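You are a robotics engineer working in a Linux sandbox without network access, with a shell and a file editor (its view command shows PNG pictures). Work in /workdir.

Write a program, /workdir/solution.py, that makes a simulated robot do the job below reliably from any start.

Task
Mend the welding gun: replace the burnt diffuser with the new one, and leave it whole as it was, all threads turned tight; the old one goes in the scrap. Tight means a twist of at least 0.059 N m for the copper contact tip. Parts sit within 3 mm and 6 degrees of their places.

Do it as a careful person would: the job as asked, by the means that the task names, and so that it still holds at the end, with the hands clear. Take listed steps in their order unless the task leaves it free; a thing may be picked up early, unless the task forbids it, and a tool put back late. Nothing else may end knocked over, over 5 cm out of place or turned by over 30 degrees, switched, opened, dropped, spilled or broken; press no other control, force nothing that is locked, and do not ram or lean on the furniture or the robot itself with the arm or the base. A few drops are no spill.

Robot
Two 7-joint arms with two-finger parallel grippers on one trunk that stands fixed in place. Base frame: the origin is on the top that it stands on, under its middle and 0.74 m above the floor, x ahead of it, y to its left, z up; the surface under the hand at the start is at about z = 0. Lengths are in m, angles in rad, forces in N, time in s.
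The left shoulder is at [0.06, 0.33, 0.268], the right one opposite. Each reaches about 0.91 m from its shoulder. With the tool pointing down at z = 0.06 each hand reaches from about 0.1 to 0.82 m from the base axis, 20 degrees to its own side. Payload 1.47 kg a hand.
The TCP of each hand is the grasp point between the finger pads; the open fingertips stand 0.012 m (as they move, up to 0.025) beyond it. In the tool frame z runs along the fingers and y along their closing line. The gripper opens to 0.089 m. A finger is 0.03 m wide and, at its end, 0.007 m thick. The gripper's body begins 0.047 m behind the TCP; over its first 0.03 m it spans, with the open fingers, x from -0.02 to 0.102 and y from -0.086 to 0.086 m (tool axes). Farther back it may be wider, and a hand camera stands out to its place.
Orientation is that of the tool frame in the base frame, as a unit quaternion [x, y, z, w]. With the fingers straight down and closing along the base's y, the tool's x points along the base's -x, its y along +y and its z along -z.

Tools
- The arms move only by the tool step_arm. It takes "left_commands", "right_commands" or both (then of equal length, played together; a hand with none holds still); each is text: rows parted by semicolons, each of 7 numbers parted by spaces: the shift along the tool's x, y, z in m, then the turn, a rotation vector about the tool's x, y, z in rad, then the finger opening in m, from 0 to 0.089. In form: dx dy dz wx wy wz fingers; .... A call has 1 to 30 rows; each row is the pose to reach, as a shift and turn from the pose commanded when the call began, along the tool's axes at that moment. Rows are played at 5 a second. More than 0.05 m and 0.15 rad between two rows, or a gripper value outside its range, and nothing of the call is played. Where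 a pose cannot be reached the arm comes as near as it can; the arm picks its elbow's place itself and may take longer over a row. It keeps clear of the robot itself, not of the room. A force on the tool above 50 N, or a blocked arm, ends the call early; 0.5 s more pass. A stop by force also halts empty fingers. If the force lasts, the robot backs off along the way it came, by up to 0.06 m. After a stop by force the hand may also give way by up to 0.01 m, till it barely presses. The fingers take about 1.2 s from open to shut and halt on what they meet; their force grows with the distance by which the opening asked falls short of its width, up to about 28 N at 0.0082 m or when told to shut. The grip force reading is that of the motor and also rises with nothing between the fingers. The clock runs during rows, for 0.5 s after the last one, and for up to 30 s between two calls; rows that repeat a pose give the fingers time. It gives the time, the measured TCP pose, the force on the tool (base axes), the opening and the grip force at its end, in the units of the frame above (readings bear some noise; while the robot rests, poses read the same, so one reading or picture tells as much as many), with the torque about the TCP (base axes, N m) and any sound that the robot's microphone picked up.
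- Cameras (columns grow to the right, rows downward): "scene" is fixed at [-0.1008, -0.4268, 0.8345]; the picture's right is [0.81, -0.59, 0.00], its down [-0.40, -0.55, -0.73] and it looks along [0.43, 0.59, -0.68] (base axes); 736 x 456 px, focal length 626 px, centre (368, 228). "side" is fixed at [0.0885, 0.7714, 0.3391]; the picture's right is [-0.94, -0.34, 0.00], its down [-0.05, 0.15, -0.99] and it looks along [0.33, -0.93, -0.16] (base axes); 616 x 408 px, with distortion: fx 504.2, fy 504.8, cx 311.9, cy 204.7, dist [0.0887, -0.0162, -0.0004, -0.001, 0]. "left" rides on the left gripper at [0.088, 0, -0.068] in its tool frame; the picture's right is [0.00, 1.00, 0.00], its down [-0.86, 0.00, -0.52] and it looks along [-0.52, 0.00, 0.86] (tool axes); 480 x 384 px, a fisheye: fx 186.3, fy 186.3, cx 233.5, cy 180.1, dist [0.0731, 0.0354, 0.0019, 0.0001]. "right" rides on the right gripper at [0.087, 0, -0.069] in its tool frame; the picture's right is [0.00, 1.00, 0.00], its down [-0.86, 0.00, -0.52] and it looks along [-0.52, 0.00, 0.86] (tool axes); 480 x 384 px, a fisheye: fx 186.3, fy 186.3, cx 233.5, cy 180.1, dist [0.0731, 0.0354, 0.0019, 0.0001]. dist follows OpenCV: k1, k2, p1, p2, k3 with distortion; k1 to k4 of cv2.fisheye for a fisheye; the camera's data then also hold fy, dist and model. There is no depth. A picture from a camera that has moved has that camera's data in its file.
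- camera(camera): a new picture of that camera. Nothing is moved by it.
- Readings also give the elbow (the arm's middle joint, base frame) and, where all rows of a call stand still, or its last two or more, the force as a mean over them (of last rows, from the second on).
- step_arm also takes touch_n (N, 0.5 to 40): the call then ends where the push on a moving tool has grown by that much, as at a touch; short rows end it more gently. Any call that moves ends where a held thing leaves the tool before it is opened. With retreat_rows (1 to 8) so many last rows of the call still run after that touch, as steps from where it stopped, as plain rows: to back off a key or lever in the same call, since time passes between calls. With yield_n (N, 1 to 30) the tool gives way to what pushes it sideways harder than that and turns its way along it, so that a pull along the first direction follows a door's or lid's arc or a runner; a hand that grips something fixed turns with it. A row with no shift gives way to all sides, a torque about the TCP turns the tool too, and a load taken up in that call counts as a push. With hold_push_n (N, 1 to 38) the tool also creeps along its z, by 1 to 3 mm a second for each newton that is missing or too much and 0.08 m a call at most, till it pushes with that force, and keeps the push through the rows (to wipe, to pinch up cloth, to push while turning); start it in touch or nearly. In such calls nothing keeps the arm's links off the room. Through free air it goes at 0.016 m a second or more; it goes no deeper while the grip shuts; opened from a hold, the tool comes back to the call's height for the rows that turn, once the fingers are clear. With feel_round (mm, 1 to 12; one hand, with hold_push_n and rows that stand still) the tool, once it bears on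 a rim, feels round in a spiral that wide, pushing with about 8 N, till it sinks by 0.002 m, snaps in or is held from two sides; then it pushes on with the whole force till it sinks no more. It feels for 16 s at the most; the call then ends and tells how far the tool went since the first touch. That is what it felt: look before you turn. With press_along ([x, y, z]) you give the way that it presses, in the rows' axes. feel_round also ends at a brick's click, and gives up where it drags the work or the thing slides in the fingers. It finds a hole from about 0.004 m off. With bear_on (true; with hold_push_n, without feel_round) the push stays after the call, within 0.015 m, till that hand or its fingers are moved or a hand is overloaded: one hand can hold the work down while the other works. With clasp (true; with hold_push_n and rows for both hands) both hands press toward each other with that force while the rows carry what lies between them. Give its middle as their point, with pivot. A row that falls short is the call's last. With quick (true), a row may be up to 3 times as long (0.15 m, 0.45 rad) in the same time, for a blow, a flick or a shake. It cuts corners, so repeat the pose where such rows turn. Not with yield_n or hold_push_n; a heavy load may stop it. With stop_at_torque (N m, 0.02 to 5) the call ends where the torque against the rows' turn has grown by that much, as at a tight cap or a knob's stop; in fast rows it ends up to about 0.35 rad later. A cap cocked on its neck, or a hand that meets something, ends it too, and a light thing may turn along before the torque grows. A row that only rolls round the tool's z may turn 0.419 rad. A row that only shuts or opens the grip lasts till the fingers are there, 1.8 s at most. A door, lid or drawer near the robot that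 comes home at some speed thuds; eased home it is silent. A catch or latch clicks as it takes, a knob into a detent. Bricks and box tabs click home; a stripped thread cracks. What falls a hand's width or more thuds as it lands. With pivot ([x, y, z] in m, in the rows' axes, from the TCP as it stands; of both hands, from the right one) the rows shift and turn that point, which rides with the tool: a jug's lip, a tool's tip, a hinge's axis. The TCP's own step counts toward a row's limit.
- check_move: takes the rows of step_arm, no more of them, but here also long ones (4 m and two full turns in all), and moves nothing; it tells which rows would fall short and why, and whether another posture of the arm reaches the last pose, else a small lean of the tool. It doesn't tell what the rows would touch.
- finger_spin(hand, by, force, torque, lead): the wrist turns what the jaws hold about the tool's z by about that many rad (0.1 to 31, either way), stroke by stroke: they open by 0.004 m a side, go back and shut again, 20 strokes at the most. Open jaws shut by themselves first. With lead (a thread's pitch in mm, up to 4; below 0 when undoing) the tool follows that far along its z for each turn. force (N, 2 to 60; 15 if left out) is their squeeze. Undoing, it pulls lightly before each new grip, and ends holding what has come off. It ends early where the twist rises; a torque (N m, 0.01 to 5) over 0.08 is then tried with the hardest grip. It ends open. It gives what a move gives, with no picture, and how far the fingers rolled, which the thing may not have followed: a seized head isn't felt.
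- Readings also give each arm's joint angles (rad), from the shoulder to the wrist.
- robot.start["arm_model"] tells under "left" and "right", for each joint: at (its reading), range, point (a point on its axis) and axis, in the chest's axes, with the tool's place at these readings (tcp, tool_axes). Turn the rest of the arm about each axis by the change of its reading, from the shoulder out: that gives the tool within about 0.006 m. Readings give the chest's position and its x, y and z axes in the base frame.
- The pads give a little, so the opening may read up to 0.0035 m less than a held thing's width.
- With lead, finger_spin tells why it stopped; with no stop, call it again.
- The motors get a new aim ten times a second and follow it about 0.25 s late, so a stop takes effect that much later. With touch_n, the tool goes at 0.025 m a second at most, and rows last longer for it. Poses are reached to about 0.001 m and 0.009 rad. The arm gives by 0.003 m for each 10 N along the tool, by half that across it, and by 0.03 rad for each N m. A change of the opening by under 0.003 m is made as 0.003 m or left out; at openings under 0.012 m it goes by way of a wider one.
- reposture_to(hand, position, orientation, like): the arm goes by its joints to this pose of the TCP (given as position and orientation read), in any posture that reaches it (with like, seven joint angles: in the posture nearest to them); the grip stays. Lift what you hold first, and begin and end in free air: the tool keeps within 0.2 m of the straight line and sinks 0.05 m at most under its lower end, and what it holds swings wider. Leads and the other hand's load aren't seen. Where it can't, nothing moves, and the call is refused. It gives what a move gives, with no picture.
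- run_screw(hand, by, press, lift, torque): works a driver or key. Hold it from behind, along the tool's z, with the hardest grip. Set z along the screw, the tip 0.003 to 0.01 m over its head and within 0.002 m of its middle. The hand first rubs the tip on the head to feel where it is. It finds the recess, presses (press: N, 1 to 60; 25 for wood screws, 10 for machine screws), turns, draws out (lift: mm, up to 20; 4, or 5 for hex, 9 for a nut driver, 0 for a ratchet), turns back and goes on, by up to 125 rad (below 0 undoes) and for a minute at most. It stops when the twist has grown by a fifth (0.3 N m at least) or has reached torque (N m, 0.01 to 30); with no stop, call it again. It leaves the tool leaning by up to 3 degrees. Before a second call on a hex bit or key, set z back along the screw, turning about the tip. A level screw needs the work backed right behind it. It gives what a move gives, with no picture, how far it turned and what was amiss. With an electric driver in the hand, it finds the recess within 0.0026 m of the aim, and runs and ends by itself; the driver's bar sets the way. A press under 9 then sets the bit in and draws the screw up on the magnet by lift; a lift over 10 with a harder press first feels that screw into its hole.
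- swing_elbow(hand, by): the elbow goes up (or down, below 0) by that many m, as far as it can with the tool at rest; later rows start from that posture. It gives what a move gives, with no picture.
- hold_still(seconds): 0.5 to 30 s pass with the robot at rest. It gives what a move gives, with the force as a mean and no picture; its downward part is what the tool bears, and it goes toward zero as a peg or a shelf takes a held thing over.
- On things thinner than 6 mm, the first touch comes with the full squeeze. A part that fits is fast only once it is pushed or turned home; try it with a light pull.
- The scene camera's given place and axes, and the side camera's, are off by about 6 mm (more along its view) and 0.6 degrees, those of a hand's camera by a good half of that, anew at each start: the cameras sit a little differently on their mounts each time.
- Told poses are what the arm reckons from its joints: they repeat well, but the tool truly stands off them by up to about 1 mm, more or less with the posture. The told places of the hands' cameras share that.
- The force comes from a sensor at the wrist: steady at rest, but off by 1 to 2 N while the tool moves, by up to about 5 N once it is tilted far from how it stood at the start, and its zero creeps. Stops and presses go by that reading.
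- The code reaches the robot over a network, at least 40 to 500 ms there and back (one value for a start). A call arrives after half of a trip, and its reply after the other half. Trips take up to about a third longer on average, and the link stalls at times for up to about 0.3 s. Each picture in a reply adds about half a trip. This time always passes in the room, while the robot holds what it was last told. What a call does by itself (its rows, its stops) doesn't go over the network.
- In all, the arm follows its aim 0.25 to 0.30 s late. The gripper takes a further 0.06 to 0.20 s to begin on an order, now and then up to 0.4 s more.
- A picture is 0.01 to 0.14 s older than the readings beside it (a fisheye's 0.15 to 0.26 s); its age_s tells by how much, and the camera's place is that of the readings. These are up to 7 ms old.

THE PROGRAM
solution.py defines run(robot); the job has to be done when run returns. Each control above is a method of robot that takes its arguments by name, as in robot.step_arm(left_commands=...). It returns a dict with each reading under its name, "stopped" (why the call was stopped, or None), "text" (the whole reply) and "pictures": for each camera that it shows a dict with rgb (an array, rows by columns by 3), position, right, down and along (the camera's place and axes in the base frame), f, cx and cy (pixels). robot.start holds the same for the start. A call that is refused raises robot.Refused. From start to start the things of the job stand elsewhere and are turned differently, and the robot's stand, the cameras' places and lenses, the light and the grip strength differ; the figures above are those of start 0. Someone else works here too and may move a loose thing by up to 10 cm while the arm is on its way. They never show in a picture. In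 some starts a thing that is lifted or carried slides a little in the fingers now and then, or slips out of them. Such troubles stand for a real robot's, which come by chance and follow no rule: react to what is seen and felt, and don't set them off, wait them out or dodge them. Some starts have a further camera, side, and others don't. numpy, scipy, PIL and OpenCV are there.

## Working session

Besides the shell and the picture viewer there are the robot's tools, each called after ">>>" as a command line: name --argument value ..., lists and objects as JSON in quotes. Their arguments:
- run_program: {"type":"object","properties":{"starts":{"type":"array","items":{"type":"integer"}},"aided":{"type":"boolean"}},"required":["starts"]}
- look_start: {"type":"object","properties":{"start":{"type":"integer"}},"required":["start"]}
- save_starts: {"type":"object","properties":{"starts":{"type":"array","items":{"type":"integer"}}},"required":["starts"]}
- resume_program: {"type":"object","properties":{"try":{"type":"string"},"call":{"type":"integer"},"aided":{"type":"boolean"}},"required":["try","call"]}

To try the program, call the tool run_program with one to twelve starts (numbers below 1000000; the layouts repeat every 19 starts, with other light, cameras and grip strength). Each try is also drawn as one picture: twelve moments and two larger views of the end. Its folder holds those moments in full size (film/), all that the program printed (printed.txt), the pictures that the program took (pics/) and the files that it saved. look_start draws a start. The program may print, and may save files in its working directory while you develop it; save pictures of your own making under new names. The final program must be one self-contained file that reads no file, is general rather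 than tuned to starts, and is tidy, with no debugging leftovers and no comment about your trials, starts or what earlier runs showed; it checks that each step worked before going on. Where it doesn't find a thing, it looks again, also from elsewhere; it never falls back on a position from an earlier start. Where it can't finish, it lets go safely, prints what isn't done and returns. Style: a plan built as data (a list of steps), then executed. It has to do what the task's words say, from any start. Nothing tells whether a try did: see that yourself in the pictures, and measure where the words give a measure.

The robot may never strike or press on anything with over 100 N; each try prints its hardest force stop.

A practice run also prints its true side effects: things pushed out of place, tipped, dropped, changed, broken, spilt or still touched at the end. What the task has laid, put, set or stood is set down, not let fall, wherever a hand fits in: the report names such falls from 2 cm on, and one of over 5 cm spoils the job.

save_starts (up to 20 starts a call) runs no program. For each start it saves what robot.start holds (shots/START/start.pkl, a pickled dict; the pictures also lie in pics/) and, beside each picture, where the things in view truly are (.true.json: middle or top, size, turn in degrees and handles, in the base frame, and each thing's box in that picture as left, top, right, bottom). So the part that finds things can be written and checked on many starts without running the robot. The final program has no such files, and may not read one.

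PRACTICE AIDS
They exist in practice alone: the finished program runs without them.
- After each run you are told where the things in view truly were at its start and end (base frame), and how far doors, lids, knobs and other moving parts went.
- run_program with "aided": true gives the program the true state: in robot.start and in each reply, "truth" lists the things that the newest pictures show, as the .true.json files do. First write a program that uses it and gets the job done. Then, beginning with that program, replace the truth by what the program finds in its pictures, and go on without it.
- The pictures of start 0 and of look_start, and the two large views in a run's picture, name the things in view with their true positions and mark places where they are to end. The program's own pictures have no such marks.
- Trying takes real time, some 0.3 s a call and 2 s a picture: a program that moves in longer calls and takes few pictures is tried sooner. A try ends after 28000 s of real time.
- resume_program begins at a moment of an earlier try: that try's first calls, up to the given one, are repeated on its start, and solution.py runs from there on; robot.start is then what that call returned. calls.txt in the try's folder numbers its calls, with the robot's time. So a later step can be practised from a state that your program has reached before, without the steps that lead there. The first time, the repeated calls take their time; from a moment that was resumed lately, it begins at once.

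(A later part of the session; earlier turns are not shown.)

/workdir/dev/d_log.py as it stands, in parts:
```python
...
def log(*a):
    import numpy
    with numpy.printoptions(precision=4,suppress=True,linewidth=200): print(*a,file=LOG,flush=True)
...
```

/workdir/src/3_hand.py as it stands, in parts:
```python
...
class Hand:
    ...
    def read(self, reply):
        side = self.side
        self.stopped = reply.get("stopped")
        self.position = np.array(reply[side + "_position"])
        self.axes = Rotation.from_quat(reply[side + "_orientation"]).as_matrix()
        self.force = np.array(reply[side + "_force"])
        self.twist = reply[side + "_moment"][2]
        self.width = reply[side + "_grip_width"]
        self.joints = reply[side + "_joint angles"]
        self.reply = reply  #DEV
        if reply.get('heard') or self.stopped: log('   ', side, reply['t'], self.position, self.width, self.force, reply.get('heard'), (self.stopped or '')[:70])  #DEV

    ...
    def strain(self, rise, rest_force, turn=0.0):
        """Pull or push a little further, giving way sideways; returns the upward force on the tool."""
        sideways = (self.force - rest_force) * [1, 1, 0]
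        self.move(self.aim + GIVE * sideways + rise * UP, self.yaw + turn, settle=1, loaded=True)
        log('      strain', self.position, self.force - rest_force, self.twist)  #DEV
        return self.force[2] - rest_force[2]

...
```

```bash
        self.bench.note(views)
        self.first_views = views

    def calibrate(self, side):
        """Look at the nozzle's mouth from all round, which tells both its place and how the camera sits."""
        hand, gun = self.use(self.hands[side]), self.bench.gun.middle
        hand.opening = WIDE
        views, mouths = [], []
        for turn, z in CALIBRATION_VIEWS:
            pose = Pose(at_height(gun, z), hand.bearing(gun) + np.pi + hand.mirror * turn)
            hand.rise_clear()
            if hand.reaches(pose):
                hand.travel(pose.position, pose.yaw)
                view = hand.look()
                mouth = find_bore(view, at_height(gun, NOZZLE.top), NOZZLE.bore, 0.025)
                if mouth is not None:
                    views.append(view)
                    mouths.append(mouth)
        if len(views) < 4:
            raise Trouble("the nozzle's mouth showed in too few views")
        mount, axis, misfit = fit_mount(views, mouths)
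        log('   calib', side, len(views), mount, axis, misfit)  #DEV
        if misfit > 1.0:
            raise Trouble("the views of the nozzle's mouth disagree")
        hand.mount, hand.gun = mount, axis
        hand.feeler += self.feel_top(NOZZLE) - NOZZLE.top
        self.bench.gun = self.bench.gun._replace(middle=axis)
        for view, (taken_by, _, _) in zip(self.first_views, VANTAGES):
            if taken_by == side:
                view.remount(mount)
        self.bench.note(self.first_views)

    def feel_top(self, part):
        """Touch the top of the gun with shut fingers, where this part's top should be, and tell its height."""
        hand = self.hand
        hand.rise_clear()
        hand.fingers(0)
        clearance = 0.012 if self.places[part].state is State.HOME else 0.04
        hand.travel(at_height(hand.gun, part.top + FINGERTIP + clearance), self.gun_yaw())
        hand.touch_down(part.top + FINGERTIP - 0.005)
        log('   top', part.name, hand.position[2] - hand.feeler)  #DEV
        return hand.position[2] - hand.feeler

    def look_closely(self, point):
        """Two near views of a point on the bench, from different sides."""
        poses = [Pose(at_height(point + out * direction(yaw), z), yaw, 0.0, 20 * (z + out / 2))
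                 for yaw in YAWS[::2] for z in (0.11, 0.16, 0.22) for out in (0, CAMERA_OUT)]
        views = []
        for hand in self.hands_for(point):
            while len(views) < 2 and (pose := self.best_pose(hand, poses, WIDE)):
                hand.opening = WIDE
                hand.travel(pose.position, pose.yaw)
                views.append(hand.look())
                poses = [other for other in poses if abs(wrap(other.yaw - pose.yaw)) > 1.5]
        return views

    def identify(self, part, point):
        """How clearly a close look shows the part near a point, and its place."""
        views = self.look_closely(point)
        if not views:
            return 0, None
        floor = at_height(point, TRAY_FLOOR * self.bench.in_tray(point))
        foot = at_height(point, REST_SIZE[2] - part.stud) if part.stud else floor
        if part.bore:
            feet = [find_standing(view, part, foot, 0.025) for view in views]
            if all(found is not None and apart(found, feet[0]) < 0.004 for found in feet):
                return np.inf, Place(State.STANDING, np.mean(feet, 0))
        fits = [fit_outline(views, part, floor + part.width / 2 * UP, 0.012 + part.length / 3, lying=True)]
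        if not part.bore:
            fits.append(fit_outline(views, part, foot + part.length / 2 * UP, 0.015, lying=False))
        return max(fits, key=lambda fit: fit[0])

    def search(self, part):
        """Look over the whole bench for a part, then closely at the likeliest places."""
        views = self.tour()
        points = views[0].overhead(0.01)[0]
        obstacles = np.vstack([self.bench.obstacles()] + [rod(at_height(hand.base, 0), UP, radius, 0.2)
                                                          for hand in self.hands.values() for radius in (0.05, 0.06)])
        likeness = sum(view.shows(points, obstacles) * (white_spots(view) if part is NEW else changed_spots(view, first))
                       for view, first in zip(views, self.first_views))
        dump('likeness', likeness)  #DEV
        best_score, best_place = CLEAR_OUTLINE, None
        for point in peaks(points, likeness, max(0.15, 0.4 * likeness.max()), 4, spacing=25):
            log('   candidate', point, likeness[tuple(np.round((point - points[0, 0])[:2] / CELL).astype(int))])  #DEV
            score, place = self.identify(part, point)
            if score > best_score:
                best_score, best_place = score, place
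            if best_score > 2 * CLEAR_OUTLINE:
                break
        if best_place is None:
            raise Trouble(f"the {part.name} is not to be seen")
        scrapped = part is BURNT and self.bench.in_tray(best_place.foot)
        self.places[part] = best_place._replace(state=State.SCRAPPED) if scrapped else best_place

    def still_stands(self, part, tolerance):
        """Look at a standing part, note where it is and tell whether that is where it was thought to be."""
        place = self.places[part]
        foot = find_standing(self.hand.look(), part, place.foot, 0.03 if part.bore else 0.01)
        log('   stands', part.name, place.foot, foot)  #DEV
        self.places[part] = Place(State.LOST) if foot is None else place._replace(foot=foot)
        return foot is not None and apart(foot, place.foot) < tolerance

    def seen_again(self, finder, spot):
        """The spot of the tray or the rest as the hand sees it now; if that is elsewhere, all is looked at anew."""
        view = self.hand.look()
        found = finder(view)
        log('   again', spot, found)  #DEV
        if found is None or apart(found.middle, spot.middle) > 0.012:
            self.bench.note(self.tour())
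            raise Trouble("the place for the part is not where it was")
        return found, view

    # Taking a part

    def pick(self, part):
        """Take a loose part. If it is not where it was, only note that."""
        place = self.places[part]
        goal = self.bench.tray if part is BURNT else self.bench.gun
        for hand in self.hands_for(place.foot, goal.middle):
            pose = self.best_pose(hand, grasps(part, place), part.opening, without=part)
            if pose:
                break
        else:
            self.places[part] = Place(State.LOST)
            raise Trouble(f"neither hand can get at the {part.name}")
        hand.opening = part.opening
        hand.travel(pose.position + 0.055 * UP, pose.yaw, pose.lean)
        standing = place.state is State.STANDING
        if standing:
            if not self.still_stands(part, 0.006):
                return
            hand.move(pose.position + 0.055 * UP + self.places[part].foot - place.foot)
        hand.descend(pose.position[2])
        if standing and not self.still_stands(part, 0.004):
            return
        self.places[part] = Place(State.LOST)
        if not hand.shut_on(part):
            raise Trouble(f"the fingers missed the {part.name}")
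        if standing:
            load = Load(part, hand.aim_axes.T @ (place.foot - pose.position), pose.lean)
        elif part is BURNT:
            load = Load(part, (pose.position[2] - place.foot[2] + part.width / 2) * UP)
        else:
            ends = [place.foot, place.foot + part.length * place.axis]
            foot = max((hand.aim_axes.T @ (end - pose.position) for end in ends), key=lambda end: end[2])
            load = Load(part, foot, pose.lean - np.sign(pose.lean) * np.pi / 2)
        self.lift(load, hand.aim[2] + 0.03)

    def lift(self, load, z):
        self.hand.load = load
        self.places[load.part] = Place(State.HELD)
        self.hand.to_height(z, step=0.01)

    def take_off(self, part):
        """Take a part off the gun, with a hand that also reaches the place where it goes."""
        goal = {TIP: self.bench.rest, BURNT: self.bench.tray}.get(part, self.bench.gun)
        hand = self.use(self.hands_for(self.bench.gun.middle, goal.middle)[0])
        foot = part.seat
        if part is NOZZLE and self.places[part].state is State.ON_GUN:
            foot = max(self.feel_top(part) - part.length, foot)
        hand.rise_clear()
        hand.opening = part.opening
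        hand.travel(at_height(hand.gun, foot + part.grip + 0.05), self.gun_yaw())
        hand.descend(foot + part.grip)
        rest_force = hand.force
        if not hand.shut_on(part):
            self.places[part] = Place(State.LOST)
            raise Trouble(f"the {part.name} is not on the gun")
        self.places[part] = Place(State.ON_GUN)
        if part is NOZZLE:
            self.wiggle_off(rest_force)
        elif part is TIP:
            self.unscrew(rest_force)
        self.lift(Load(part, part.grip * UP), (TIP.top if part is NOZZLE else NEW.top) + part.grip + 0.017)

    def wiggle_off(self, rest_force):
        """Draw the nozzle from its seat, twisting it to and fro, which halves the pull that it takes."""
        hand = self.hand
        start = hand.position[2]
        for stroke in range(40):
            pull = -hand.strain(0.0007, rest_force, 0.1 if stroke % 8 < 4 else -0.1)
            if hand.position[2] > start + 0.011 and pull < 5:
                hand.move(at_height(hand.gun, hand.position[2] + 0.003), loaded=True)
                return
        raise Trouble("the nozzle does not come off")

    def unscrew(self, rest_force):
        """Undo the gripped tip by half turns, till a light pull finds it free."""
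        hand, z = self.hand, TIP.seat + TIP.grip
        for stroke in range(16):
            hand.roll(-np.pi)
            z = min(z + 0.0005, TIP.seat + TIP.grip + 0.005)
            if stroke >= 6:
                hand.move(at_height(hand.gun, z + 0.003), settle=1, loaded=True)
                if hand.force[2] - rest_force[2] > -3:
                    log('   strokes', stroke + 1)  #DEV
                    return
                hand.move(at_height(hand.gun, z), loaded=True)
            hand.fingers(TIP.opening)
            hand.roll(np.pi)
            hand.move(at_height(hand.gun, z), self.gun_yaw())
            rest_force = hand.force
            if not hand.shut_on(TIP):
                break
        raise Trouble("the contact tip does not come out")

    # Putting a part down

    def leave(self, part, foot):
        """Let go of a part that has been set down, draw back and see that it stands."""
        hand = self.hand
        hand.let_go(part)
        self.places[part] = Place(State.STANDING, foot)
        hand.to_height(hand.aim[2] + 0.055, step=0.015)
        self.still_stands(part, 0.01)

    def set_down(self, part, pose, foot):
        self.hand.travel(pose.position + 0.02 * UP, pose.yaw, pose.lean)
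        if not self.hand.touch_down(pose.position[2] - 0.008):
            raise Trouble(f"the {part.name} found no ground")
        self.leave(part, foot)

    def stand(self, part):
        hand = self.hand
        for spot in self.bench.free_spots(hand)[:20]:
            pose = self.best_pose(hand, hand.carrying(spot, YAWS), part.opening)
            if pose:
                return self.set_down(part, pose, spot)
        raise Trouble(f"there is no room to stand the {part.name}")

    def scrap(self, part):
        hand, tray = self.hand, self.bench.tray
        poses = [pose._replace(cost=20 * abs(shift)) for shift in (0, 0.025, -0.025)
                 for pose in hand.carrying(tray.middle + shift * direction(tray.heading) + TRAY_FLOOR * UP, YAWS)]
        pose = self.best_pose(hand, poses, part.opening)
        if not pose:
            raise Trouble("the hand cannot get into the scrap tray")
        hand.travel(at_height(pose.position, SAFE_Z), pose.yaw, pose.lean)
        self.seen_again(find_tray, tray)
        self.set_down(part, pose, pose.position + hand.aim_axes @ hand.load.foot)
        if self.places[part].state is State.STANDING and self.bench.in_tray(self.places[part].foot):
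            self.places[part] = self.places[part]._replace(state=State.SCRAPPED)

    def put_in_rest(self, part):
        """Feel the top of the rest between its holes, then sink the tip's stud into one of them."""
        hand, rest = self.hand, self.bench.rest
        top = at_height(rest.middle, REST_SIZE[2])
        poses = [pose for end in (-1, 1) for pose in hand.carrying(
            top + end * HOLE_SPACING / 2 * direction(rest.heading) - part.stud * UP, HEX_YAWS)]
        pose = self.best_pose(hand, poses, part.opening)
        if not pose:
            raise Trouble("the hand cannot get at the tip rest")
        to_foot = tool_axes(pose.yaw, pose.lean) @ hand.load.foot
        hand.travel(pose.position + 0.06 * UP, pose.yaw, pose.lean)
        rest, view = self.seen_again(find_rest, rest)
        hole = find_bore(view, at_height(pose.position + to_foot, top[2]), HOLE_RADIUS, 0.014)
        if hole is None:
            raise Trouble("the hole of the tip rest is not to be seen")
        self.bench.rest = rest
        hand.move(at_height(rest.middle, top[2] + 0.015) - to_foot)
        if not hand.touch_down(top[2] - to_foot[2] - 0.008):
            raise Trouble("the tip did not meet its rest")
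        rim = hand.position[2]
        hand.to_height(rim + 0.004)
        hand.move(at_height(hole - to_foot, rim + 0.004))
        hand.sink(rim - 0.005, rim - 0.012)
        self.leave(part, hole - part.stud * UP)

    # Putting a part on the gun

    def put_on(self, part):
        """Fit the held part, then feel whether its top is where it belongs."""
        hand = self.hand
        {NEW: self.slip_on, TIP: self.screw_in, NOZZLE: self.wiggle_on}[part]()
        hand.let_go(part)
        self.places[part] = Place(State.ON_GUN)
        excess = self.feel_top(part) - part.top
        if part is not TIP and excess > 0.0008:
            self.press_home(part)
            excess = self.feel_top(part) - part.top
        if abs(excess) > 0.0015:
            raise Trouble(f"the {part.name} is not home")
        self.places[part] = Place(State.HOME)

    def slip_on(self):
        hand, home = self.hand, NEW.seat + NEW.grip
        hand.travel(at_height(hand.gun, home + NEW.length + 0.015), self.gun_yaw())
        hand.sink(home + 0.012, home - 0.005)

    def screw_in(self):
        """Feel the post's rim, set the tip's stud into the thread, and turn it by half turns till it is tight."""
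        hand, home, start = self.hand, TIP.seat + TIP.grip, self.gun_yaw() + np.pi
        hand.travel(at_height(hand.gun + 0.0035 * direction(start + np.pi / 2), home + TIP.stud + 0.013), start)
        if not hand.touch_down(home, step=0.001):
            raise Trouble("the tip did not meet the gun")
        rim = hand.position[2]
        hand.to_height(rim + 0.002)
        hand.move(at_height(hand.gun, rim + 0.002))
        hand.sink(rim - 0.003, rim - 0.008)
        self.places[TIP] = Place(State.ON_GUN)
        hand.let_go(TIP)
        for stroke in range(16):
            hand.move(at_height(hand.gun, home + max(0.004 - 0.0005 * stroke, 0)), start)
            rest_twist = hand.twist
            if not hand.shut_on(TIP):
                break
            hand.roll(np.pi, step=0.2, stop_at_torque=0.06)
            if hand.stopped:
                for _ in range(6):
                    hand.roll(0.02)
                    log('   tight', stroke, (start - hand.yaw) / np.pi, hand.twist - rest_twist)  #DEV
                    if hand.twist - rest_twist > TIGHT:
                        return
            hand.fingers(TIP.opening)
            hand.roll(hand.yaw - start)
        raise Trouble("the contact tip does not come tight")

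    def wiggle_on(self):
        """Lower the nozzle over tip and diffuser, and work it onto its seat as far as the grip bears."""
        hand, home = self.hand, NOZZLE.seat + NOZZLE.grip
        hand.travel(at_height(hand.gun, TIP.top + NOZZLE.grip + 0.014), self.gun_yaw())
        rest_force = hand.force
        hand.sink(home + 0.024, home)
        for stroke in range(40):
            if hand.strain(-0.0007, rest_force, 0.1 if stroke % 8 < 4 else -0.1) > 16 or hand.stopped:
                break

    def press_home(self, part):
        """Press on the part that the shut fingers are touching."""
        hand = self.hand
        rest_force = hand.force
        for _ in range(30):
            push = hand.strain(-0.001, rest_force)
            if push > 38 or hand.stopped or hand.position[2] - hand.feeler < part.top + 0.0004:
                break
        hand.to_height(hand.position[2] + 0.01, loaded=True)

    # The plan's actions

    def bring(self, part, goal):
        """Do whatever the part's present state calls for, till it is in the state wanted."""
        for _ in range(12):
            state = self.places[part].state
            log('bring', part.name, state.name, self.places[part].foot, 't', self.hand.reply['t'])  #DEV
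            if state is goal:
                return
            if state is State.LOST:
                self.search(part)
            elif state in (State.HOME, State.ON_GUN):
                self.take_off(part)
            elif state is not State.HELD:
                self.pick(part)
            else:
                self.put(part, goal)
        raise Trouble(f"the {part.name} does not stay put")

    def put(self, part, goal):
        """Put the held part where it goes. One that is held at a slant is stood up, to be taken again squarely."""
        hand = self.use(next(hand for hand in self.hands.values() if hand.load))
        if goal is State.SCRAPPED:
            self.scrap(part)
        elif goal is State.HOME and not hand.load.lean:
            self.put_on(part)
        elif part is TIP:
            self.put_in_rest(part)
        else:
            self.stand(part)

    def withdraw(self):
        for hand in self.hands.values():
            hand.rise_clear()
            hand.opening = 0 if hand.load else WIDE
            hand.park()

    def recover(self):
        """After a trouble: note a part that has been lost, and free empty fingers of whatever they touch."""
        for hand in self.hands.values():
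            if hand.load and (hand.width < 0.004 or "left the" in (hand.stopped or "")):
                over_gun = apart(hand.position, hand.gun) < 0.04
                self.places[hand.load.part] = Place(State.ON_GUN if over_gun else State.LOST)
                hand.load = None
            if not hand.load and hand.opening == 0:
                hand.fingers(hand.width + 0.014)

    def give_up(self):
        """Stand down whatever is held, and draw the hands clear."""
        for hand in self.hands.values():
            if hand.load:
                with suppress(Trouble):
                    self.use(hand)
                    self.stand(hand.load.part)
        self.recover()
        self.withdraw()


E
cat > src/5_plan.py <<'E'
# ---------------------------------------------------------------------------------------------- the plan

class Step(NamedTuple):
    words: str
    action: Callable
    arguments: tuple = ()


PLAN = [
    Step("find the gun, the scrap tray and the tip rest", Job.survey),
    Step("measure the gun's axis with the left hand", Job.calibrate, ("left",)),
    Step("measure the gun's axis with the right hand", Job.calibrate, ("right",)),
    Step("find the new diffuser", Job.bring, (NEW, State.STANDING)),
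    Step("pull the gas nozzle off and stand it aside", Job.bring, (NOZZLE, State.STANDING)),
    Step("unscrew the contact tip and stand it in its rest", Job.bring, (TIP, State.STANDING)),
    Step("lift the burnt diffuser off and put it in the scrap", Job.bring, (BURNT, State.SCRAPPED)),
    Step("slip the new diffuser on", Job.bring, (NEW, State.HOME)),
    Step("screw the contact tip in tight", Job.bring, (TIP, State.HOME)),
    Step("push the gas nozzle home", Job.bring, (NOZZLE, State.HOME)),
    Step("draw the hands clear", Job.withdraw),
]
ATTEMPTS = 6


def carry_out(job, step, failures):
    """Try a step till it works; tell whether it did."""
    for attempt in range(ATTEMPTS):
        try:
            if attempt:
                job.recover()
            log('STEP', step.words)  #DEV
            step.action(job, *step.arguments)
            return True
        except failures as trouble:
            log('TROUBLE', trouble)  #DEV
            print(f"While trying to {step.words}: {trouble}.")
    return False


def run(robot):
    job, failures = Job(robot), (Trouble, robot.Refused)
    begin(job, robot)  #DEV
    for number, step in enumerate(PLAN):
        if not carry_out(job, step, failures):
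            with suppress(*failures):
                job.recover()
                job.give_up()
            print("Not done: " + "; ".join(left.words for left in PLAN[number:]) + ".")
            return
    print("The gun is mended.")
E
cat > dev/d_log.py <<'E'
import json, pickle, time
LOG=open('log.txt','w'); JOB=[]; DROPS={}
def log(*a):
    import numpy
    with numpy.printoptions(precision=4,suppress=True,linewidth=200): print(*a,file=LOG,flush=True)
def record(h,r):
    with open('truths.jsonl','a') as f: f.write(json.dumps(dict(cam=h.side,tag=__import__('sys')._getframe(2).f_code.co_name,truth=r.get('truth',[]),tcp=h.position.tolist(),R=h.axes.tolist(),w=h.width,mount=h.mount.tolist(),tint=None if h.tint is None else h.tint.tolist(),t=r['t']))+'\n')
    for t in r.get('truth',[]):
        p=t.get('centre',t.get('top')); old=TRUE.get(t['name'])
        if old is None or max(abs(a-b) for a,b in zip(p,old))>.0007: log('         TRUE',t['name'],p,t.get('tilt'),t.get('yaw'))
        TRUE[t['name']]=p
TRUE={}
def dump(n,a):
    import numpy; k=len(DUMPS); DUMPS.append(0); numpy.save(f'{n}{k}.npy',a.astype('float16'))
DUMPS=[]
def begin(job,robot): JOB.append(job)
def sabotage(h): pass
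E
cat > dev/build.sh <<'E'
#!/bin/bash
# build.sh final | dev [extra.py]
cd /workdir
if [ "$1" = final ]; then cat src/*.py | grep -v '#DEV' > solution.py; else cat dev/d_log.py src/*.py $2 > solution.py; fi
python3 -m py_compile solution.py && wc -l solution.py
E
chmod +x dev/build.sh; dev/build.sh dev; python3 --version
```

```text
1216 solution.py
Python 3.13.15
```

>>> run_program --starts '[39,40]' --aided true

```text
start 39: the program crashed; ended at 6 s after 4 calls; force stops 0; side effects: none; picture: runs/023_start39/film.png
truly, at the start (base frame, m): new diffuser middle [0.086, -0.052, 0.01], turned 109.0 degrees; copper contact tip middle [0.225, 0.0, 0.146], turned -90.0 degrees; gas nozzle middle [0.225, 0.0, 0.134], turned -90.0 degrees; scrap top [0.11, 0.102, 0.004], turned -88.0 degrees; leaflet middle [0.526, -0.012, 0.133], turned -84.0 degrees; tip rest middle [0.33, -0.15, 0.009], turned -90.0 degrees; scrap tray middle [0.11, 0.102, 0.013], turned -88.0 degrees
truly, at the end (base frame, m): new diffuser middle [0.086, -0.052, 0.01], turned 109.0 degrees; copper contact tip middle [0.225, 0.0, 0.146], turned -90.0 degrees; gas nozzle middle [0.225, 0.0, 0.134], turned -90.0 degrees; scrap top [0.11, 0.102, 0.004], turned -88.0 degrees; tip rest middle [0.33, -0.15, 0.009], turned -90.0 degrees; leaflet middle [0.526, -0.012, 0.133], turned -84.0 degrees; scrap tray middle [0.11, 0.102, 0.013], turned -88.0 degrees; tip dip tin middle [0.61, 0.4, 0.028], turned -78.0 degrees
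Traceback (most recent call last):
  File "solution.py", line 1210, in run
    if not carry_out(job, step, failures):
           ~~~~~~~~~^^^^^^^^^^^^^^^^^^^^^
  File "solution.py", line 1198, in carry_out
    step.action(job, *step.arguments)
    ~~~~~~~~~~~^^^^^^^^^^^^^^^^^^^^^^
  File "solution.py", line 770, in survey
    views = self.tour()
  File "solution.py", line 766, in tour
    views.append(hand.look())
                 ~~~~~~~~~^^
  File "solution.py", line 552, in look
    record(self, reply)  #DEV
    ~~~~~~^^^^^^^^^^^^^
  File "solution.py", line 7, in record
    with open('truths.jsonl','a') as f: f.write(json.dumps(dict(cam=h.side,tag=__import__('sys')._getframe(2).f_code.co_name,truth=r.get('truth',[]),tcp=h.position.tolist(),R=h.axes.tolist(),w=h.width,mount=h.mount.tolist(),tint=None if h.tint is None else h.tint.tolist(),t=r['t']))+'\n')
                                                                                                                                                                                                                                                                                   ~^^^^^
KeyError: 't'

start 40: the program crashed; ended at 9 s after 6 calls; force stops 0; side effects: none; picture: runs/023_start40/film.png
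truly, at the start (base frame, m): new diffuser middle [0.091, 0.117, 0.01], turned -92.0 degrees; copper contact tip middle [0.275, 0.0, 0.146], turned -90.0 degrees; gas nozzle middle [0.275, 0.0, 0.134], turned -90.0 degrees; scrap top [0.315, 0.167, 0.004], turned 89.0 degrees; leaflet middle [0.568, -0.077, 0.133], turned -102.0 degrees; tip rest middle [0.38, -0.15, 0.009], turned -90.0 degrees; scrap tray middle [0.315, 0.167, 0.013], turned 89.0 degrees
truly, at the end (base frame, m): new diffuser middle [0.091, 0.117, 0.01], turned -92.0 degrees; copper contact tip middle [0.275, 0.0, 0.146], turned -90.0 degrees; gas nozzle middle [0.275, 0.0, 0.134], turned -90.0 degrees; scrap top [0.315, 0.167, 0.004], turned 89.0 degrees; tip rest middle [0.38, -0.15, 0.009], turned -90.0 degrees; leaflet middle [0.568, -0.077, 0.133], turned -102.0 degrees; scrap tray middle [0.315, 0.167, 0.013], turned 89.0 degrees
Traceback (most recent call last):
  File "solution.py", line 1210, in run
    if not carry_out(job, step, failures):
           ~~~~~~~~~^^^^^^^^^^^^^^^^^^^^^
  File "solution.py", line 1198, in carry_out
    step.action(job, *step.arguments)
    ~~~~~~~~~~~^^^^^^^^^^^^^^^^^^^^^^
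  File "solution.py", line 770, in survey
    views = self.tour()
  File "solution.py", line 766, in tour
    views.append(hand.look())
                 ~~~~~~~~~^^
  File "solution.py", line 552, in look
    record(self, reply)  #DEV
    ~~~~~~^^^^^^^^^^^^^
  File "solution.py", line 7, in record
    with open('truths.jsonl','a') as f: f.write(json.dumps(dict(cam=h.side,tag=__import__('sys')._getframe(2).f_code.co_name,truth=r.get('truth',[]),tcp=h.position.tolist(),R=h.axes.tolist(),w=h.width,mount=h.mount.tolist(),tint=None if h.tint is None else h.tint.tolist(),t=r['t']))+'\n')
                                                                                                                                                                                                                                                                                   ~^^^^^
KeyError: 't'
```

```bash
cd /workdir && sed -i "s/t=r\['t'\]/t=h.reply['t']/" dev/d_log.py && dev/build.sh dev
```

```text
1216 solution.py
```

>>> run_program --starts '[39,40]' --aided true

```text
start 39: the program ran to its end; ended at 673 s after 405 calls; force stops 0; side effects: none; picture: runs/024_start39/film.png
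truly, at the start (base frame, m): new diffuser middle [0.086, -0.052, 0.01], turned 109.0 degrees; copper contact tip middle [0.225, 0.0, 0.146], turned -90.0 degrees; gas nozzle middle [0.225, 0.0, 0.134], turned -90.0 degrees; scrap top [0.11, 0.102, 0.004], turned -88.0 degrees; leaflet middle [0.526, -0.012, 0.133], turned -84.0 degrees; tip rest middle [0.33, -0.15, 0.009], turned -90.0 degrees; scrap tray middle [0.11, 0.102, 0.013], turned -88.0 degrees
truly, at the end (base frame, m): new diffuser middle [0.225, 0.0, 0.124], turned 95.0 degrees; gas nozzle middle [0.225, 0.0, 0.134], turned -97.0 degrees; burnt diffuser middle [0.114, 0.095, 0.014], turned -89.0 degrees; scrap top [0.11, 0.102, 0.004], turned -88.0 degrees; welding wire carton middle [0.59, -0.46, 0.03], turned -94.0 degrees; tip dip tin middle [0.61, 0.4, 0.028], turned -78.0 degrees; tip rest middle [0.33, -0.15, 0.009], turned -90.0 degrees
The gun is mended.

start 40: the program ran to its end; ended at 722 s after 418 calls; force stops 0; side effects: none; picture: runs/024_start40/film.png
truly, at the start (base frame, m): new diffuser middle [0.091, 0.117, 0.01], turned -92.0 degrees; copper contact tip middle [0.275, 0.0, 0.146], turned -90.0 degrees; gas nozzle middle [0.275, 0.0, 0.134], turned -90.0 degrees; scrap top [0.315, 0.167, 0.004], turned 89.0 degrees; leaflet middle [0.568, -0.077, 0.133], turned -102.0 degrees; tip rest middle [0.38, -0.15, 0.009], turned -90.0 degrees; scrap tray middle [0.315, 0.167, 0.013], turned 89.0 degrees
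truly, at the end (base frame, m): new diffuser middle [0.275, 0.0, 0.124], turned -152.0 degrees; copper contact tip middle [0.275, 0.0, 0.146], turned -18.0 degrees; gas nozzle middle [0.275, 0.0, 0.134], turned -123.0 degrees; burnt diffuser middle [0.318, 0.162, 0.014], turned -60.0 degrees; scrap top [0.315, 0.167, 0.004], turned 89.0 degrees; scrap tray middle [0.315, 0.167, 0.013], turned 89.0 degrees; tip rest middle [0.38, -0.151, 0.009], turned -89.0 degrees
The gun is mended.
```

```bash
cd /workdir; cut -c1-210 runs/024_start40/log.txt
```

```text
STEP find the gun, the scrap tray and the tip rest
   reposture [1.311, -0.593, -0.56, 2.079, -0.302, 1.58, -2.313]
         TRUE new diffuser [0.091, 0.117, 0.01] 0 -92.0
         TRUE copper contact tip [0.275, 0.0, 0.146] 0 -90.0
         TRUE gas nozzle [0.275, 0.0, 0.134] 0 -90.0
         TRUE scrap [0.315, 0.167, 0.004] None 89.0
         TRUE tip rest [0.38, -0.15, 0.009] 0 -90.0
         TRUE leaflet [0.568, -0.077, 0.133] 0 -102.0
         TRUE scrap tray [0.315, 0.167, 0.013] 0 89.0
      bore 0.0074 [ 0.2745 -0.1038  0.17  ] 1.03
      bore 0.0074 [ 0.2776 -0.1067  0.17  ] 1.47
      bore 0.0074 [ 0.275  -0.0997  0.17  ] 0.76
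   agreed gun [([0.275, 0.002], -91), ([0.277, -0.002], -90), ([0.275, 0.003], -90)]
   agreed scrap tray [([0.313, 0.16], 89), ([0.321, 0.162], 90), ([0.312, 0.167], 90), ([0.319, 0.168], 90)]
   agreed tip rest [([0.379, -0.152], 92), ([0.383, -0.154], -92), ([0.378, -0.146], 90), ([0.38, -0.144], 90)]
   leaflet [array([[ 0.506,  0.08 ],
       [ 0.436, -0.264]], dtype=float32), array([[ 0.522,  0.146],
       [ 0.432, -0.26 ]], dtype=float32), array([[ 0.504,  0.09 ],
       [ 0.43 , -0.26 ]], dtype=float32)]
STEP measure the gun's axis with the left hand
   reposture [-0.239, -0.902, 0.588, 2.403, 0.45, 1.553, 0.147]
      bore 0.0074 [0.2754 0.0024 0.17  ] 1.16
   reposture [1.614, -0.351, -0.534, 2.133, -0.183, 1.316, -1.936]
      bore 0.0074 [0.2754 0.0024 0.17  ] 1.15
      bore 0.0074 [0.2754 0.0024 0.17  ] 1.0
      bore 0.0074 [0.2754 0.0024 0.17  ] 1.23
      bore 0.0074 [0.2754 0.0024 0.17  ] 1.07
      bore 0.0074 [0.2754 0.0024 0.17  ] 1.47
   calib left 6 [ 0.0008  0.0018 -0.0048  0.0004 -0.001  -0.0009] [0.2765 0.0002 0.    ] 0.1895116936305309
   reposture [0.393, -0.318, 0.541, 2.267, 0.176, 1.155, 1.95]
    left 95.2 [0.2767 0.0003 0.1945] 0.0 [ 0.1 -0.1  0.5] None stopped in row 8 (left hand): the force on the tool changed by as much
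   top gas nozzle 0.1695
   agreed scrap tray [([0.313, 0.16], 89), ([0.321, 0.162], 90), ([0.313, 0.168], 90), ([0.32, 0.169], 90)]
   agreed tip rest [([0.379, -0.152], 92), ([0.383, -0.154], -92), ([0.352, -0.105], 95), ([0.382, -0.148], 90)]
   leaflet [array([[ 0.506,  0.08 ],
       [ 0.436, -0.264]], dtype=float32), array([[ 0.508,  0.092],
       [ 0.434, -0.264]], dtype=float32), array([[ 0.506,  0.088],
       [ 0.432, -0.266]], dtype=float32)]
STEP measure the gun's axis with the right hand
   reposture [0.539, -0.808, -0.522, 2.208, -0.365, 1.662, -1.695]
      bore 0.0074 [0.2765 0.0002 0.17  ] 1.48
   reposture [0.365, -0.335, 0.539, 2.119, 0.173, 1.319, -2.251]
      bore 0.0074 [0.2765 0.0002 0.17  ] 1.55
      bore 0.0074 [0.2765 0.0002 0.17  ] 2.21
      bore 0.0074 [0.2765 0.0002 0.17  ] 2.2
      bore 0.0074 [0.2765 0.0002 0.17  ] 2.15
      bore 0.0074 [0.2765 0.0002 0.17  ] 1.85
   calib right 6 [-0.0031 -0.0003  0.0039 -0.0017  0.0017  0.0018] [ 0.2758 -0.0016  0.    ] 0.10972570548170067
    right 149.9 [ 0.2758 -0.0018  0.1944] 0.0 [0.3 0.2 1.1] None stopped in row 9 (right hand): the force on the tool changed by as muc
   top gas nozzle 0.1694
   agreed scrap tray [([0.313, 0.155], 90), ([0.319, 0.161], 90), ([0.313, 0.168], 90), ([0.32, 0.169], 90)]
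   agreed tip rest [([0.38, -0.154], 90), ([0.38, -0.15], 90), ([0.352, -0.105], 95), ([0.382, -0.148], 90)]
   leaflet [array([[ 0.508,  0.078],
       [ 0.438, -0.266]], dtype=float32), array([[ 0.508,  0.092],
       [ 0.434, -0.264]], dtype=float32), array([[ 0.506,  0.088],
       [ 0.432, -0.266]], dtype=float32)]
STEP find the new diffuser
bring new diffuser LOST None t 149.9
   reposture [0.878, -0.967, -0.651, 2.18, -0.534, 1.784, -1.482]
   candidate [0.096 0.122 0.01 ] 2.3261487
   reposture [-0.312, -0.944, 0.623, 2.398, 0.492, 1.581, 0.091]
   pose left 63 Pose(position=array([0.096, 0.122, 0.11 ]), yaw=np.float64(3.141592653589793), lean=0.0, cost=np.float64(0.20000000000000018)) 0.11666865834551587
   pose left 33 Pose(position=array([0.096, 0.122, 0.11 ]), yaw=np.float64(1.5707963267948966), lean=0.0, cost=np.float64(0.278539816339745)) 0.12915468771813887
      bore 0.0063 [0.096 0.122 0.02 ] 1.52
      bore 0.0063 [0.096 0.122 0.02 ] 1.68
bring new diffuser STANDING [0.0924 0.1175 0.    ] t 208.1
STEP pull the gas nozzle off and stand it aside
bring gas nozzle HOME None t 208.1
   width gas nozzle 0.0259
      strain [0.2755 0.0003 0.15  ] [ 1.  -1.3 -2.7] -0.14
      strain [0.2754 0.0003 0.1503] [ 0.6 -0.6 -2.9] -0.16
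      strain [0.2756 0.0004 0.1505] [-1.5  1.1 -4.8] -0.16
      strain [0.2753 0.0007 0.151 ] [ 0.3 -0.4 -6.4] -0.17
      strain [0.2754 0.0004 0.1517] [-0.1 -0.5 -6.5] 0.1
      strain [0.2755 0.0004 0.1521] [-0.1 -0.5 -9.7] 0.08
      strain [0.2755 0.0005 0.1527] [ 0.3 -0.8 -9.5] 0.12
      strain [0.2754 0.0005 0.1555] [-2.6  3.  -3.6] 0.01
      strain [0.2756 0.0003 0.1564] [-0.8  1.2 -3.7] -0.05
      strain [0.2755 0.0004 0.1568] [ 0.1  0.  -3.1] -0.04
      strain [0.2752 0.0006 0.1576] [ 0.  -0.3 -2.8] -0.05
      strain [0.275  0.0006 0.1583] [ 0.4 -0.5 -4.7] -0.03
      strain [0.2751 0.0005 0.1588] [ 0.4 -0.6 -4.5] 0.0
    left 237.2 [0.2753 0.0004 0.1611] 0.0259 [-1.1  1.1  2.6] pop 
      strain [0.2753 0.0004 0.1611] [-0.6  1.2  2.6] -0.02
bring gas nozzle HELD None t 240.6
   pose left 19 Pose(position=array([0.15 , 0.02 , 0.052]), yaw=np.float64(1.3089969389957472), lean=0.0, cost=np.float64(-1.9964625625753292)) 0.036751016517090444
    left 249.2 [0.1503 0.0195 0.0518] 0.0259 [-0.6  0.   0.5] None stopped in row 13 (left hand): the force on the tool changed by as muc
         TRUE gas nozzle [0.15, 0.019, 0.036] 0 -74.0
         TRUE burnt diffuser [0.275, 0.0, 0.124] 0 -90.0
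      bore 0.0074 [0.15  0.02  0.072] 0.99
   stands gas nozzle [0.15 0.02 0.  ] [0.1509 0.0196 0.    ]
bring gas nozzle STANDING [0.1509 0.0196 0.    ] t 253.3
STEP unscrew the contact tip and stand it in its rest
bring contact tip HOME None t 253.3
   reposture [0.82, -0.935, -0.63, 2.187, -0.506, 1.759, -1.517]
   width contact tip 0.0144
   width contact tip 0.0141
   width contact tip 0.0144
   width contact tip 0.0144
   width contact tip 0.0144
   width contact tip 0.0144
   width contact tip 0.0144
   width contact tip 0.0144
   strokes 8
bring contact tip HELD None t 348.9
   reposture [-0.145, -0.52, 0.974, 2.248, 0.45, 1.237, -1.478]
   pose right 12 Pose(position=array([ 0.38 , -0.126,  0.045]), yaw=np.float64(5.235987755982989), lean=0.0, cost=np.float64(-0.7995525319652869)) 0.008000000000000004
         TRUE copper contact tip [0.382, -0.128, 0.091] 1 -90.0
         TRUE welding wire carton [0.64, -0.46, 0.03] 0 -94.0
   again Spot(middle=array([ 0.38, -0.15,  0.  ]), heading=np.float64(1.5707963267948966)) Spot(middle=array([ 0.379, -0.152,  0.   ]), heading=np.float64(1.5291537476963082))
      bore 0.004 [ 0.38  -0.126  0.018] 2.18
    right 362.9 [ 0.3794 -0.1523  0.0527] 0.0141 [0.1 0.2 0.9] None stopped in row 10 (right hand): the force on the tool changed by as mu
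    right 367.6 [ 0.3798 -0.1273  0.0527] 0.0141 [0.  0.6 0.9] None stopped in row 4 (right hand): the force on the tool changed by as muc
   feel 0
    right 373.7 [ 0.3772 -0.1261  0.0446] 0.0141 [-0.7  0.1  1.1] None stopped in row 3 (right hand): it sank and bears again, or is held fro
   sunk [-0.0032  0.0011 -0.012 ] 0.0446
         TRUE copper contact tip [0.38, -0.127, 0.03] 0 -90.0
         TRUE tip rest [0.38, -0.151, 0.009] 0 -89.0
      outline contact tip False [ 0.3804 -0.1286  0.03  ] [0. 0. 1.] 0.69
   stands contact tip [ 0.3804 -0.1276  0.01  ] [ 0.3804 -0.1286  0.01  ]
bring contact tip STANDING [ 0.3804 -0.1286  0.01  ] t 377.8
STEP lift the burnt diffuser off and put it in the scrap
bring burnt diffuser HOME None t 377.8
   width burnt diffuser 0.0189
bring burnt diffuser HELD None t 394.8
   reposture [0.243, -0.349, 0.668, 2.264, 0.239, 1.166, 1.84]
   pose right 65 Pose(position=array([0.319, 0.161, 0.033]), yaw=np.float64(2.6179938779914944), lean=0.0, cost=np.float64(-1.9643783262028303)) 0.021791943551687006
         TRUE burnt diffuser [0.318, 0.162, 0.226] 0 -60.0
   again Spot(middle=array([0.319, 0.161, 0.   ]), heading=np.float64(1.5707963267948966)) Spot(middle=array([0.3192, 0.167 , 0.    ]), heading=np.float64(1.54807303795185))
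    right 409.5 [0.3189 0.1612 0.0328] 0.0189 [0.4 1.  0.6] None stopped in row 13 (right hand): the force on the tool changed by as mu
         TRUE burnt diffuser [0.318, 0.162, 0.014] 0 -60.0
         TRUE tip dip tin [0.66, 0.4, 0.028] 0 -78.0
      outline burnt diffuser False [0.3186 0.1608 0.014 ] [0. 0. 1.] 0.82
   stands burnt diffuser [0.3191 0.161  0.004 ] [0.3186 0.1608 0.004 ]
bring burnt diffuser SCRAPPED [0.3186 0.1608 0.004 ] t 413.9
STEP slip the new diffuser on
bring new diffuser STANDING [0.0924 0.1175 0.    ] t 413.9
   pose right 83 Pose(position=array([0.0924, 0.1175, 0.029 ]), yaw=np.float64(3.141592653589793), lean=0.0, cost=np.float64(-1.9737078542242188)) 0.04002222653240562
      bore 0.0063 [0.0924 0.1175 0.02  ] 2.1
   stands new diffuser [0.0924 0.1175 0.    ] [0.0923 0.1157 0.    ]
      bore 0.0063 [0.0923 0.1157 0.02  ] 1.79
   stands new diffuser [0.0923 0.1157 0.    ] [0.0923 0.1157 0.    ]
   width new diffuser 0.0189
bring new diffuser HELD None t 431.4
    right 441.0 [ 0.2761 -0.0014  0.1641] 0.0189 [-0.1 -0.1  0.8] None stopped in row 10 (right hand): the force on the tool changed by as mu
   feel 0
    right 447.1 [ 0.2748 -0.0007  0.1438] 0.0189 [0.  0.  0.9] None stopped in row 3 (right hand): it sank and bears again, or is held fro
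   sunk [-0.0011  0.0007 -0.0339] 0.1438
    right 459.4 [ 0.2757 -0.0013  0.1587] 0.0 [ 0.4 -0.1  0.8] None stopped in row 23 (right hand): the force on the tool changed by as mu
   top new diffuser 0.1343
bring new diffuser HOME None t 459.4
STEP screw the contact tip in tight
bring contact tip STANDING [ 0.3804 -0.1286  0.01  ] t 459.4
   pose right 21 Pose(position=array([ 0.3804, -0.1286,  0.045 ]), yaw=np.float64(2.0943951023931953), lean=0.0, cost=np.float64(-0.7910673315441901)) 0.008000000000000004
         TRUE new diffuser [0.275, 0.0, 0.124] 0 -153.0
      outline contact tip False [ 0.3801 -0.1283  0.03  ] [0. 0. 1.] 0.66
   stands contact tip [ 0.3804 -0.1286  0.01  ] [ 0.3801 -0.1283  0.01  ]
      outline contact tip False [ 0.3801 -0.129   0.03  ] [0. 0. 1.] 0.86
   stands contact tip [ 0.3801 -0.1283  0.01  ] [ 0.3801 -0.129   0.01  ]
   width contact tip 0.0141
bring contact tip HELD None t 475.2
    right 489.0 [0.2791 0.0006 0.1692] 0.0141 [0.  0.5 0.5] None stopped in row 16 (right hand): the force on the tool changed by as mu
    right 493.5 [ 0.2759 -0.0014  0.1694] 0.0141 [0.2 0.2 0.3] None stopped in row 3 (right hand): the force on the tool changed by as muc
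   feel 0
    right 501.0 [0.2743 0.0011 0.1658] 0.0141 [0.3 0.9 1.1] None stopped in row 3 (right hand): it sank and bears again, or is held fro
   sunk [-0.0013  0.0028 -0.0053] 0.1658
   width contact tip 0.0141
   width contact tip 0.0141
   width contact tip 0.0144
   width contact tip 0.0144
   width contact tip 0.0141
   width contact tip 0.0141
   width contact tip 0.0141
   width contact tip 0.0141
   width contact tip 0.0141
    right 603.0 [ 0.274  -0.0005  0.1606] 0.0144 [0.4 0.2 0.3] None stopped in row 11 (right hand): the torque grew by the amount asked; t
   tight 8 0.6089527050245664 0.19
    right 618.5 [ 0.2757 -0.0017  0.1901] 0.0 [0.3 0.5 1.1] None stopped in row 23 (right hand): the force on the tool changed by as mu
   top contact tip 0.1657
bring contact tip HOME None t 618.5
STEP push the gas nozzle home
bring gas nozzle STANDING [0.1509 0.0196 0.    ] t 618.5
   pose right 74 Pose(position=array([0.1509, 0.0196, 0.052 ]), yaw=np.float64(3.4033920413889427), lean=0.0, cost=np.float64(-1.934188935657208)) 0.027227223043168478
         TRUE copper contact tip [0.275, 0.0, 0.146] 0 -18.0
      bore 0.0074 [0.1509 0.0196 0.072 ] 2.72
   stands gas nozzle [0.1509 0.0196 0.    ] [0.1505 0.0174 0.    ]
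      bore 0.0074 [0.1505 0.0174 0.072 ] 2.08
   stands gas nozzle [0.1505 0.0174 0.    ] [0.1505 0.0175 0.    ]
   width gas nozzle 0.0259
bring gas nozzle HELD None t 635.8
    right 651.9 [ 0.2757 -0.0014  0.1621] 0.0259 [-0.2  0.2  0.5] None stopped in row 8 (right hand): the force on the tool changed by as muc
   sunk [-0.      0.     -0.0699] 0.1621
      strain [ 0.2756 -0.0016  0.1619] [-0.1  0.2  0.7] -0.01
      strain [ 0.2757 -0.0015  0.1616] [0.2 0.  2.9] -0.01
      strain [ 0.2756 -0.0011  0.1611] [-0.3  0.1  3.6] -0.04
      strain [ 0.2758 -0.001   0.1606] [-0.6 -1.1  5.2] -0.04
      strain [ 0.2758 -0.0013  0.1602] [-1.  -0.9  5.3] 0.02
      strain [ 0.2757 -0.0013  0.16  ] [-0.8 -1.6  5.9] 0.02
      strain [ 0.2756 -0.0013  0.1597] [-1.9 -2.1  8.6] 0.03
      strain [ 0.2755 -0.0018  0.1593] [-0.5 -0.3  7. ] 0.03
      strain [ 0.2755 -0.0018  0.1574] [0.6 0.8 5.1] -0.04
      strain [ 0.2757 -0.0018  0.1566] [1.8 2.  3.4] -0.06
      strain [ 0.2757 -0.0017  0.1557] [0.2 0.  4.6] -0.07
      strain [ 0.2757 -0.0018  0.1553] [0.9 0.8 4.6] -0.1
      strain [ 0.2757 -0.0015  0.1553] [0.4 0.5 5.4] 0.06
      strain [ 0.2756 -0.0014  0.155 ] [-0.7 -1.4  8.2] 0.09
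      strain [ 0.2755 -0.0013  0.1548] [-1.4 -1.6  8.2] 0.09
      strain [ 0.2751 -0.0013  0.1545] [-0.7 -1.   9.6] 0.11
      strain [ 0.2751 -0.0014  0.1543] [-0.7 -0.7  9.5] -0.15
      strain [ 0.2752 -0.0014  0.1541] [-0.7 -1.4 11.5] -0.15
      strain [ 0.2758 -0.0013  0.1538] [-1.1 -1.5 11.7] -0.16
      strain [ 0.2759 -0.0011  0.1536] [-0.1 -0.6 11.8] -0.16
      strain [ 0.2758 -0.0012  0.1534] [ 0.7 -1.2 12.5] 0.14
      strain [ 0.2755 -0.001   0.1531] [-1.  -1.8 14.7] 0.1
      strain [ 0.2755 -0.0012  0.1519] [-0.4 -1.3 13.1] 0.03
      strain [ 0.2754 -0.0014  0.1512] [-1.4 -0.4 12.3] 0.12
      strain [ 0.2755 -0.0014  0.1511] [-0.1 -0.6 12.6] -0.19
      strain [ 0.2756 -0.0012  0.151 ] [-1.1 -1.5 14.5] -0.19
      strain [ 0.2755 -0.0015  0.1506] [ 0.3 -1.  15.1] -0.1
      strain [ 0.2756 -0.0013  0.1491] [ 0.6 -0.3 13.9] -0.14
    right 687.5 [ 0.2753 -0.0016  0.1484] 0.0253 [-0.1  1.6 11.6] snap 
      strain [ 0.2753 -0.0016  0.1484] [-0.4  1.2 11.8] 0.11
      strain [ 0.2751 -0.0014  0.1472] [ 0.5 -0.1 12.1] 0.12
      strain [ 0.2751 -0.001   0.147 ] [-1.3  1.  13.8] 0.2
      strain [ 0.2752 -0.001   0.147 ] [-0.2  0.8 13.9] 0.25
      strain [ 0.2753 -0.0013  0.1467] [-1.8  0.3 15.6] -0.28
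      strain [ 0.2754 -0.0011  0.1465] [ 0.  -0.3 15.8] -0.28
      strain [ 0.2756 -0.0011  0.1459] [-0.3 -0.7 16.8] -0.31
    right 708.3 [ 0.2762 -0.0018  0.1942] 0.0 [0.3 0.3 1.6] None stopped in row 23 (right hand): the force on the tool changed by as mu
   top gas nozzle 0.1698
bring gas nozzle HOME None t 708.3
STEP draw the hands clear
   reposture [0.929, -1.004, -0.66, 2.176, -0.559, 1.817, -1.435]
   reposture [0.421, -0.316, 0.513, 2.271, 0.173, 1.15, 1.899]
```

```bash
cd /workdir && python3 - <<'E'
import re
def sub(f,a,b):
    s=open(f).read(); assert s.count(a)==1,(f,a,s.count(a)); open(f,'w').write(s.replace(a,b))
sub('src/3_hand.py','''        self.stopped = reply.get("stopped")\n''','''        self.stopped, self.heard = reply.get("stopped"), reply.get("heard") or ""\n''')
sub('src/4_job.py','''            if hand.strain(-0.0007, rest_force, 0.1 if stroke % 8 < 4 else -0.1) > 16 or hand.stopped:
                break''','''            push = hand.strain(-0.0007, rest_force, 0.1 if stroke % 8 < 4 else -0.1)
            if push > 16 or hand.stopped or "snap" in hand.heard:
                break''')
E
cat > dev/sub.py <<'E'
def sub(f,a,b):
    f='/workdir/src/'+f; s=open(f).read(); assert s.count(a)==1,(f,a,s.count(a)); open(f,'w').write(s.replace(a,b))
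E
cat > dev/sumry.py <<'E'
import sys,glob,re
for r in sorted(glob.glob(f'/workdir/runs/{sys.argv[1]}_*'),key=lambda s:int(s.split('start')[-1])):
    L=open(r+'/log.txt').read().split('\n'); o=[r.split('start')[-1]+f"(L{int(r.split('start')[-1])%19})"]; step=''
    for l in L:
        w=l.split()
        if not w: continue
        if w[0]=='calib': o.append(f'cal{w[2]}/{float(w[-1]):.2f}')
        if w[0]=='candidate': o.append('c')
        if w[0]=='bring' and ('HELD' in l): o.append('|'+w[2][:3] if w[1]!='burnt' else '|old')
        if w[0]=='bring' and ('LOST' in l or 'LYING' in l): o.append(w[3])
        if w[0]=='pose' and 'lean=0.0' not in l and 'None' not in l: o.append('LEAN')
        if w[0]=='pose' and w[-1]=='None': o.append('NOPOSE')
        if w[0]=='feel': o.append('f'+w[1].replace('0.00',''))
        if w[0]=='sunk': v=[float(x) for x in re.findall(r'-?\d*\.\d*',l)]; o.append(f's{(v[0]**2+v[1]**2)**.5*1e3:.1f}')
        if w[0]=='tight': o.append(f'T{(int(w[1])+float(w[2]))/2:.2f}/{float(w[3]):.2f}')
        if w[0]=='top': o.append(f'{float(w[-1])*1e3:.1f}')
        if w[0]=='strokes': o.append('st'+w[1])
        if w[0]=='TROUBLE': o.append('['+l[8:]+']')
        for s in ('snap','crack','thud'):
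            if s in w: o.append(s)
    print(*o)
E
dev/build.sh dev
```

```text
1217 solution.py
```

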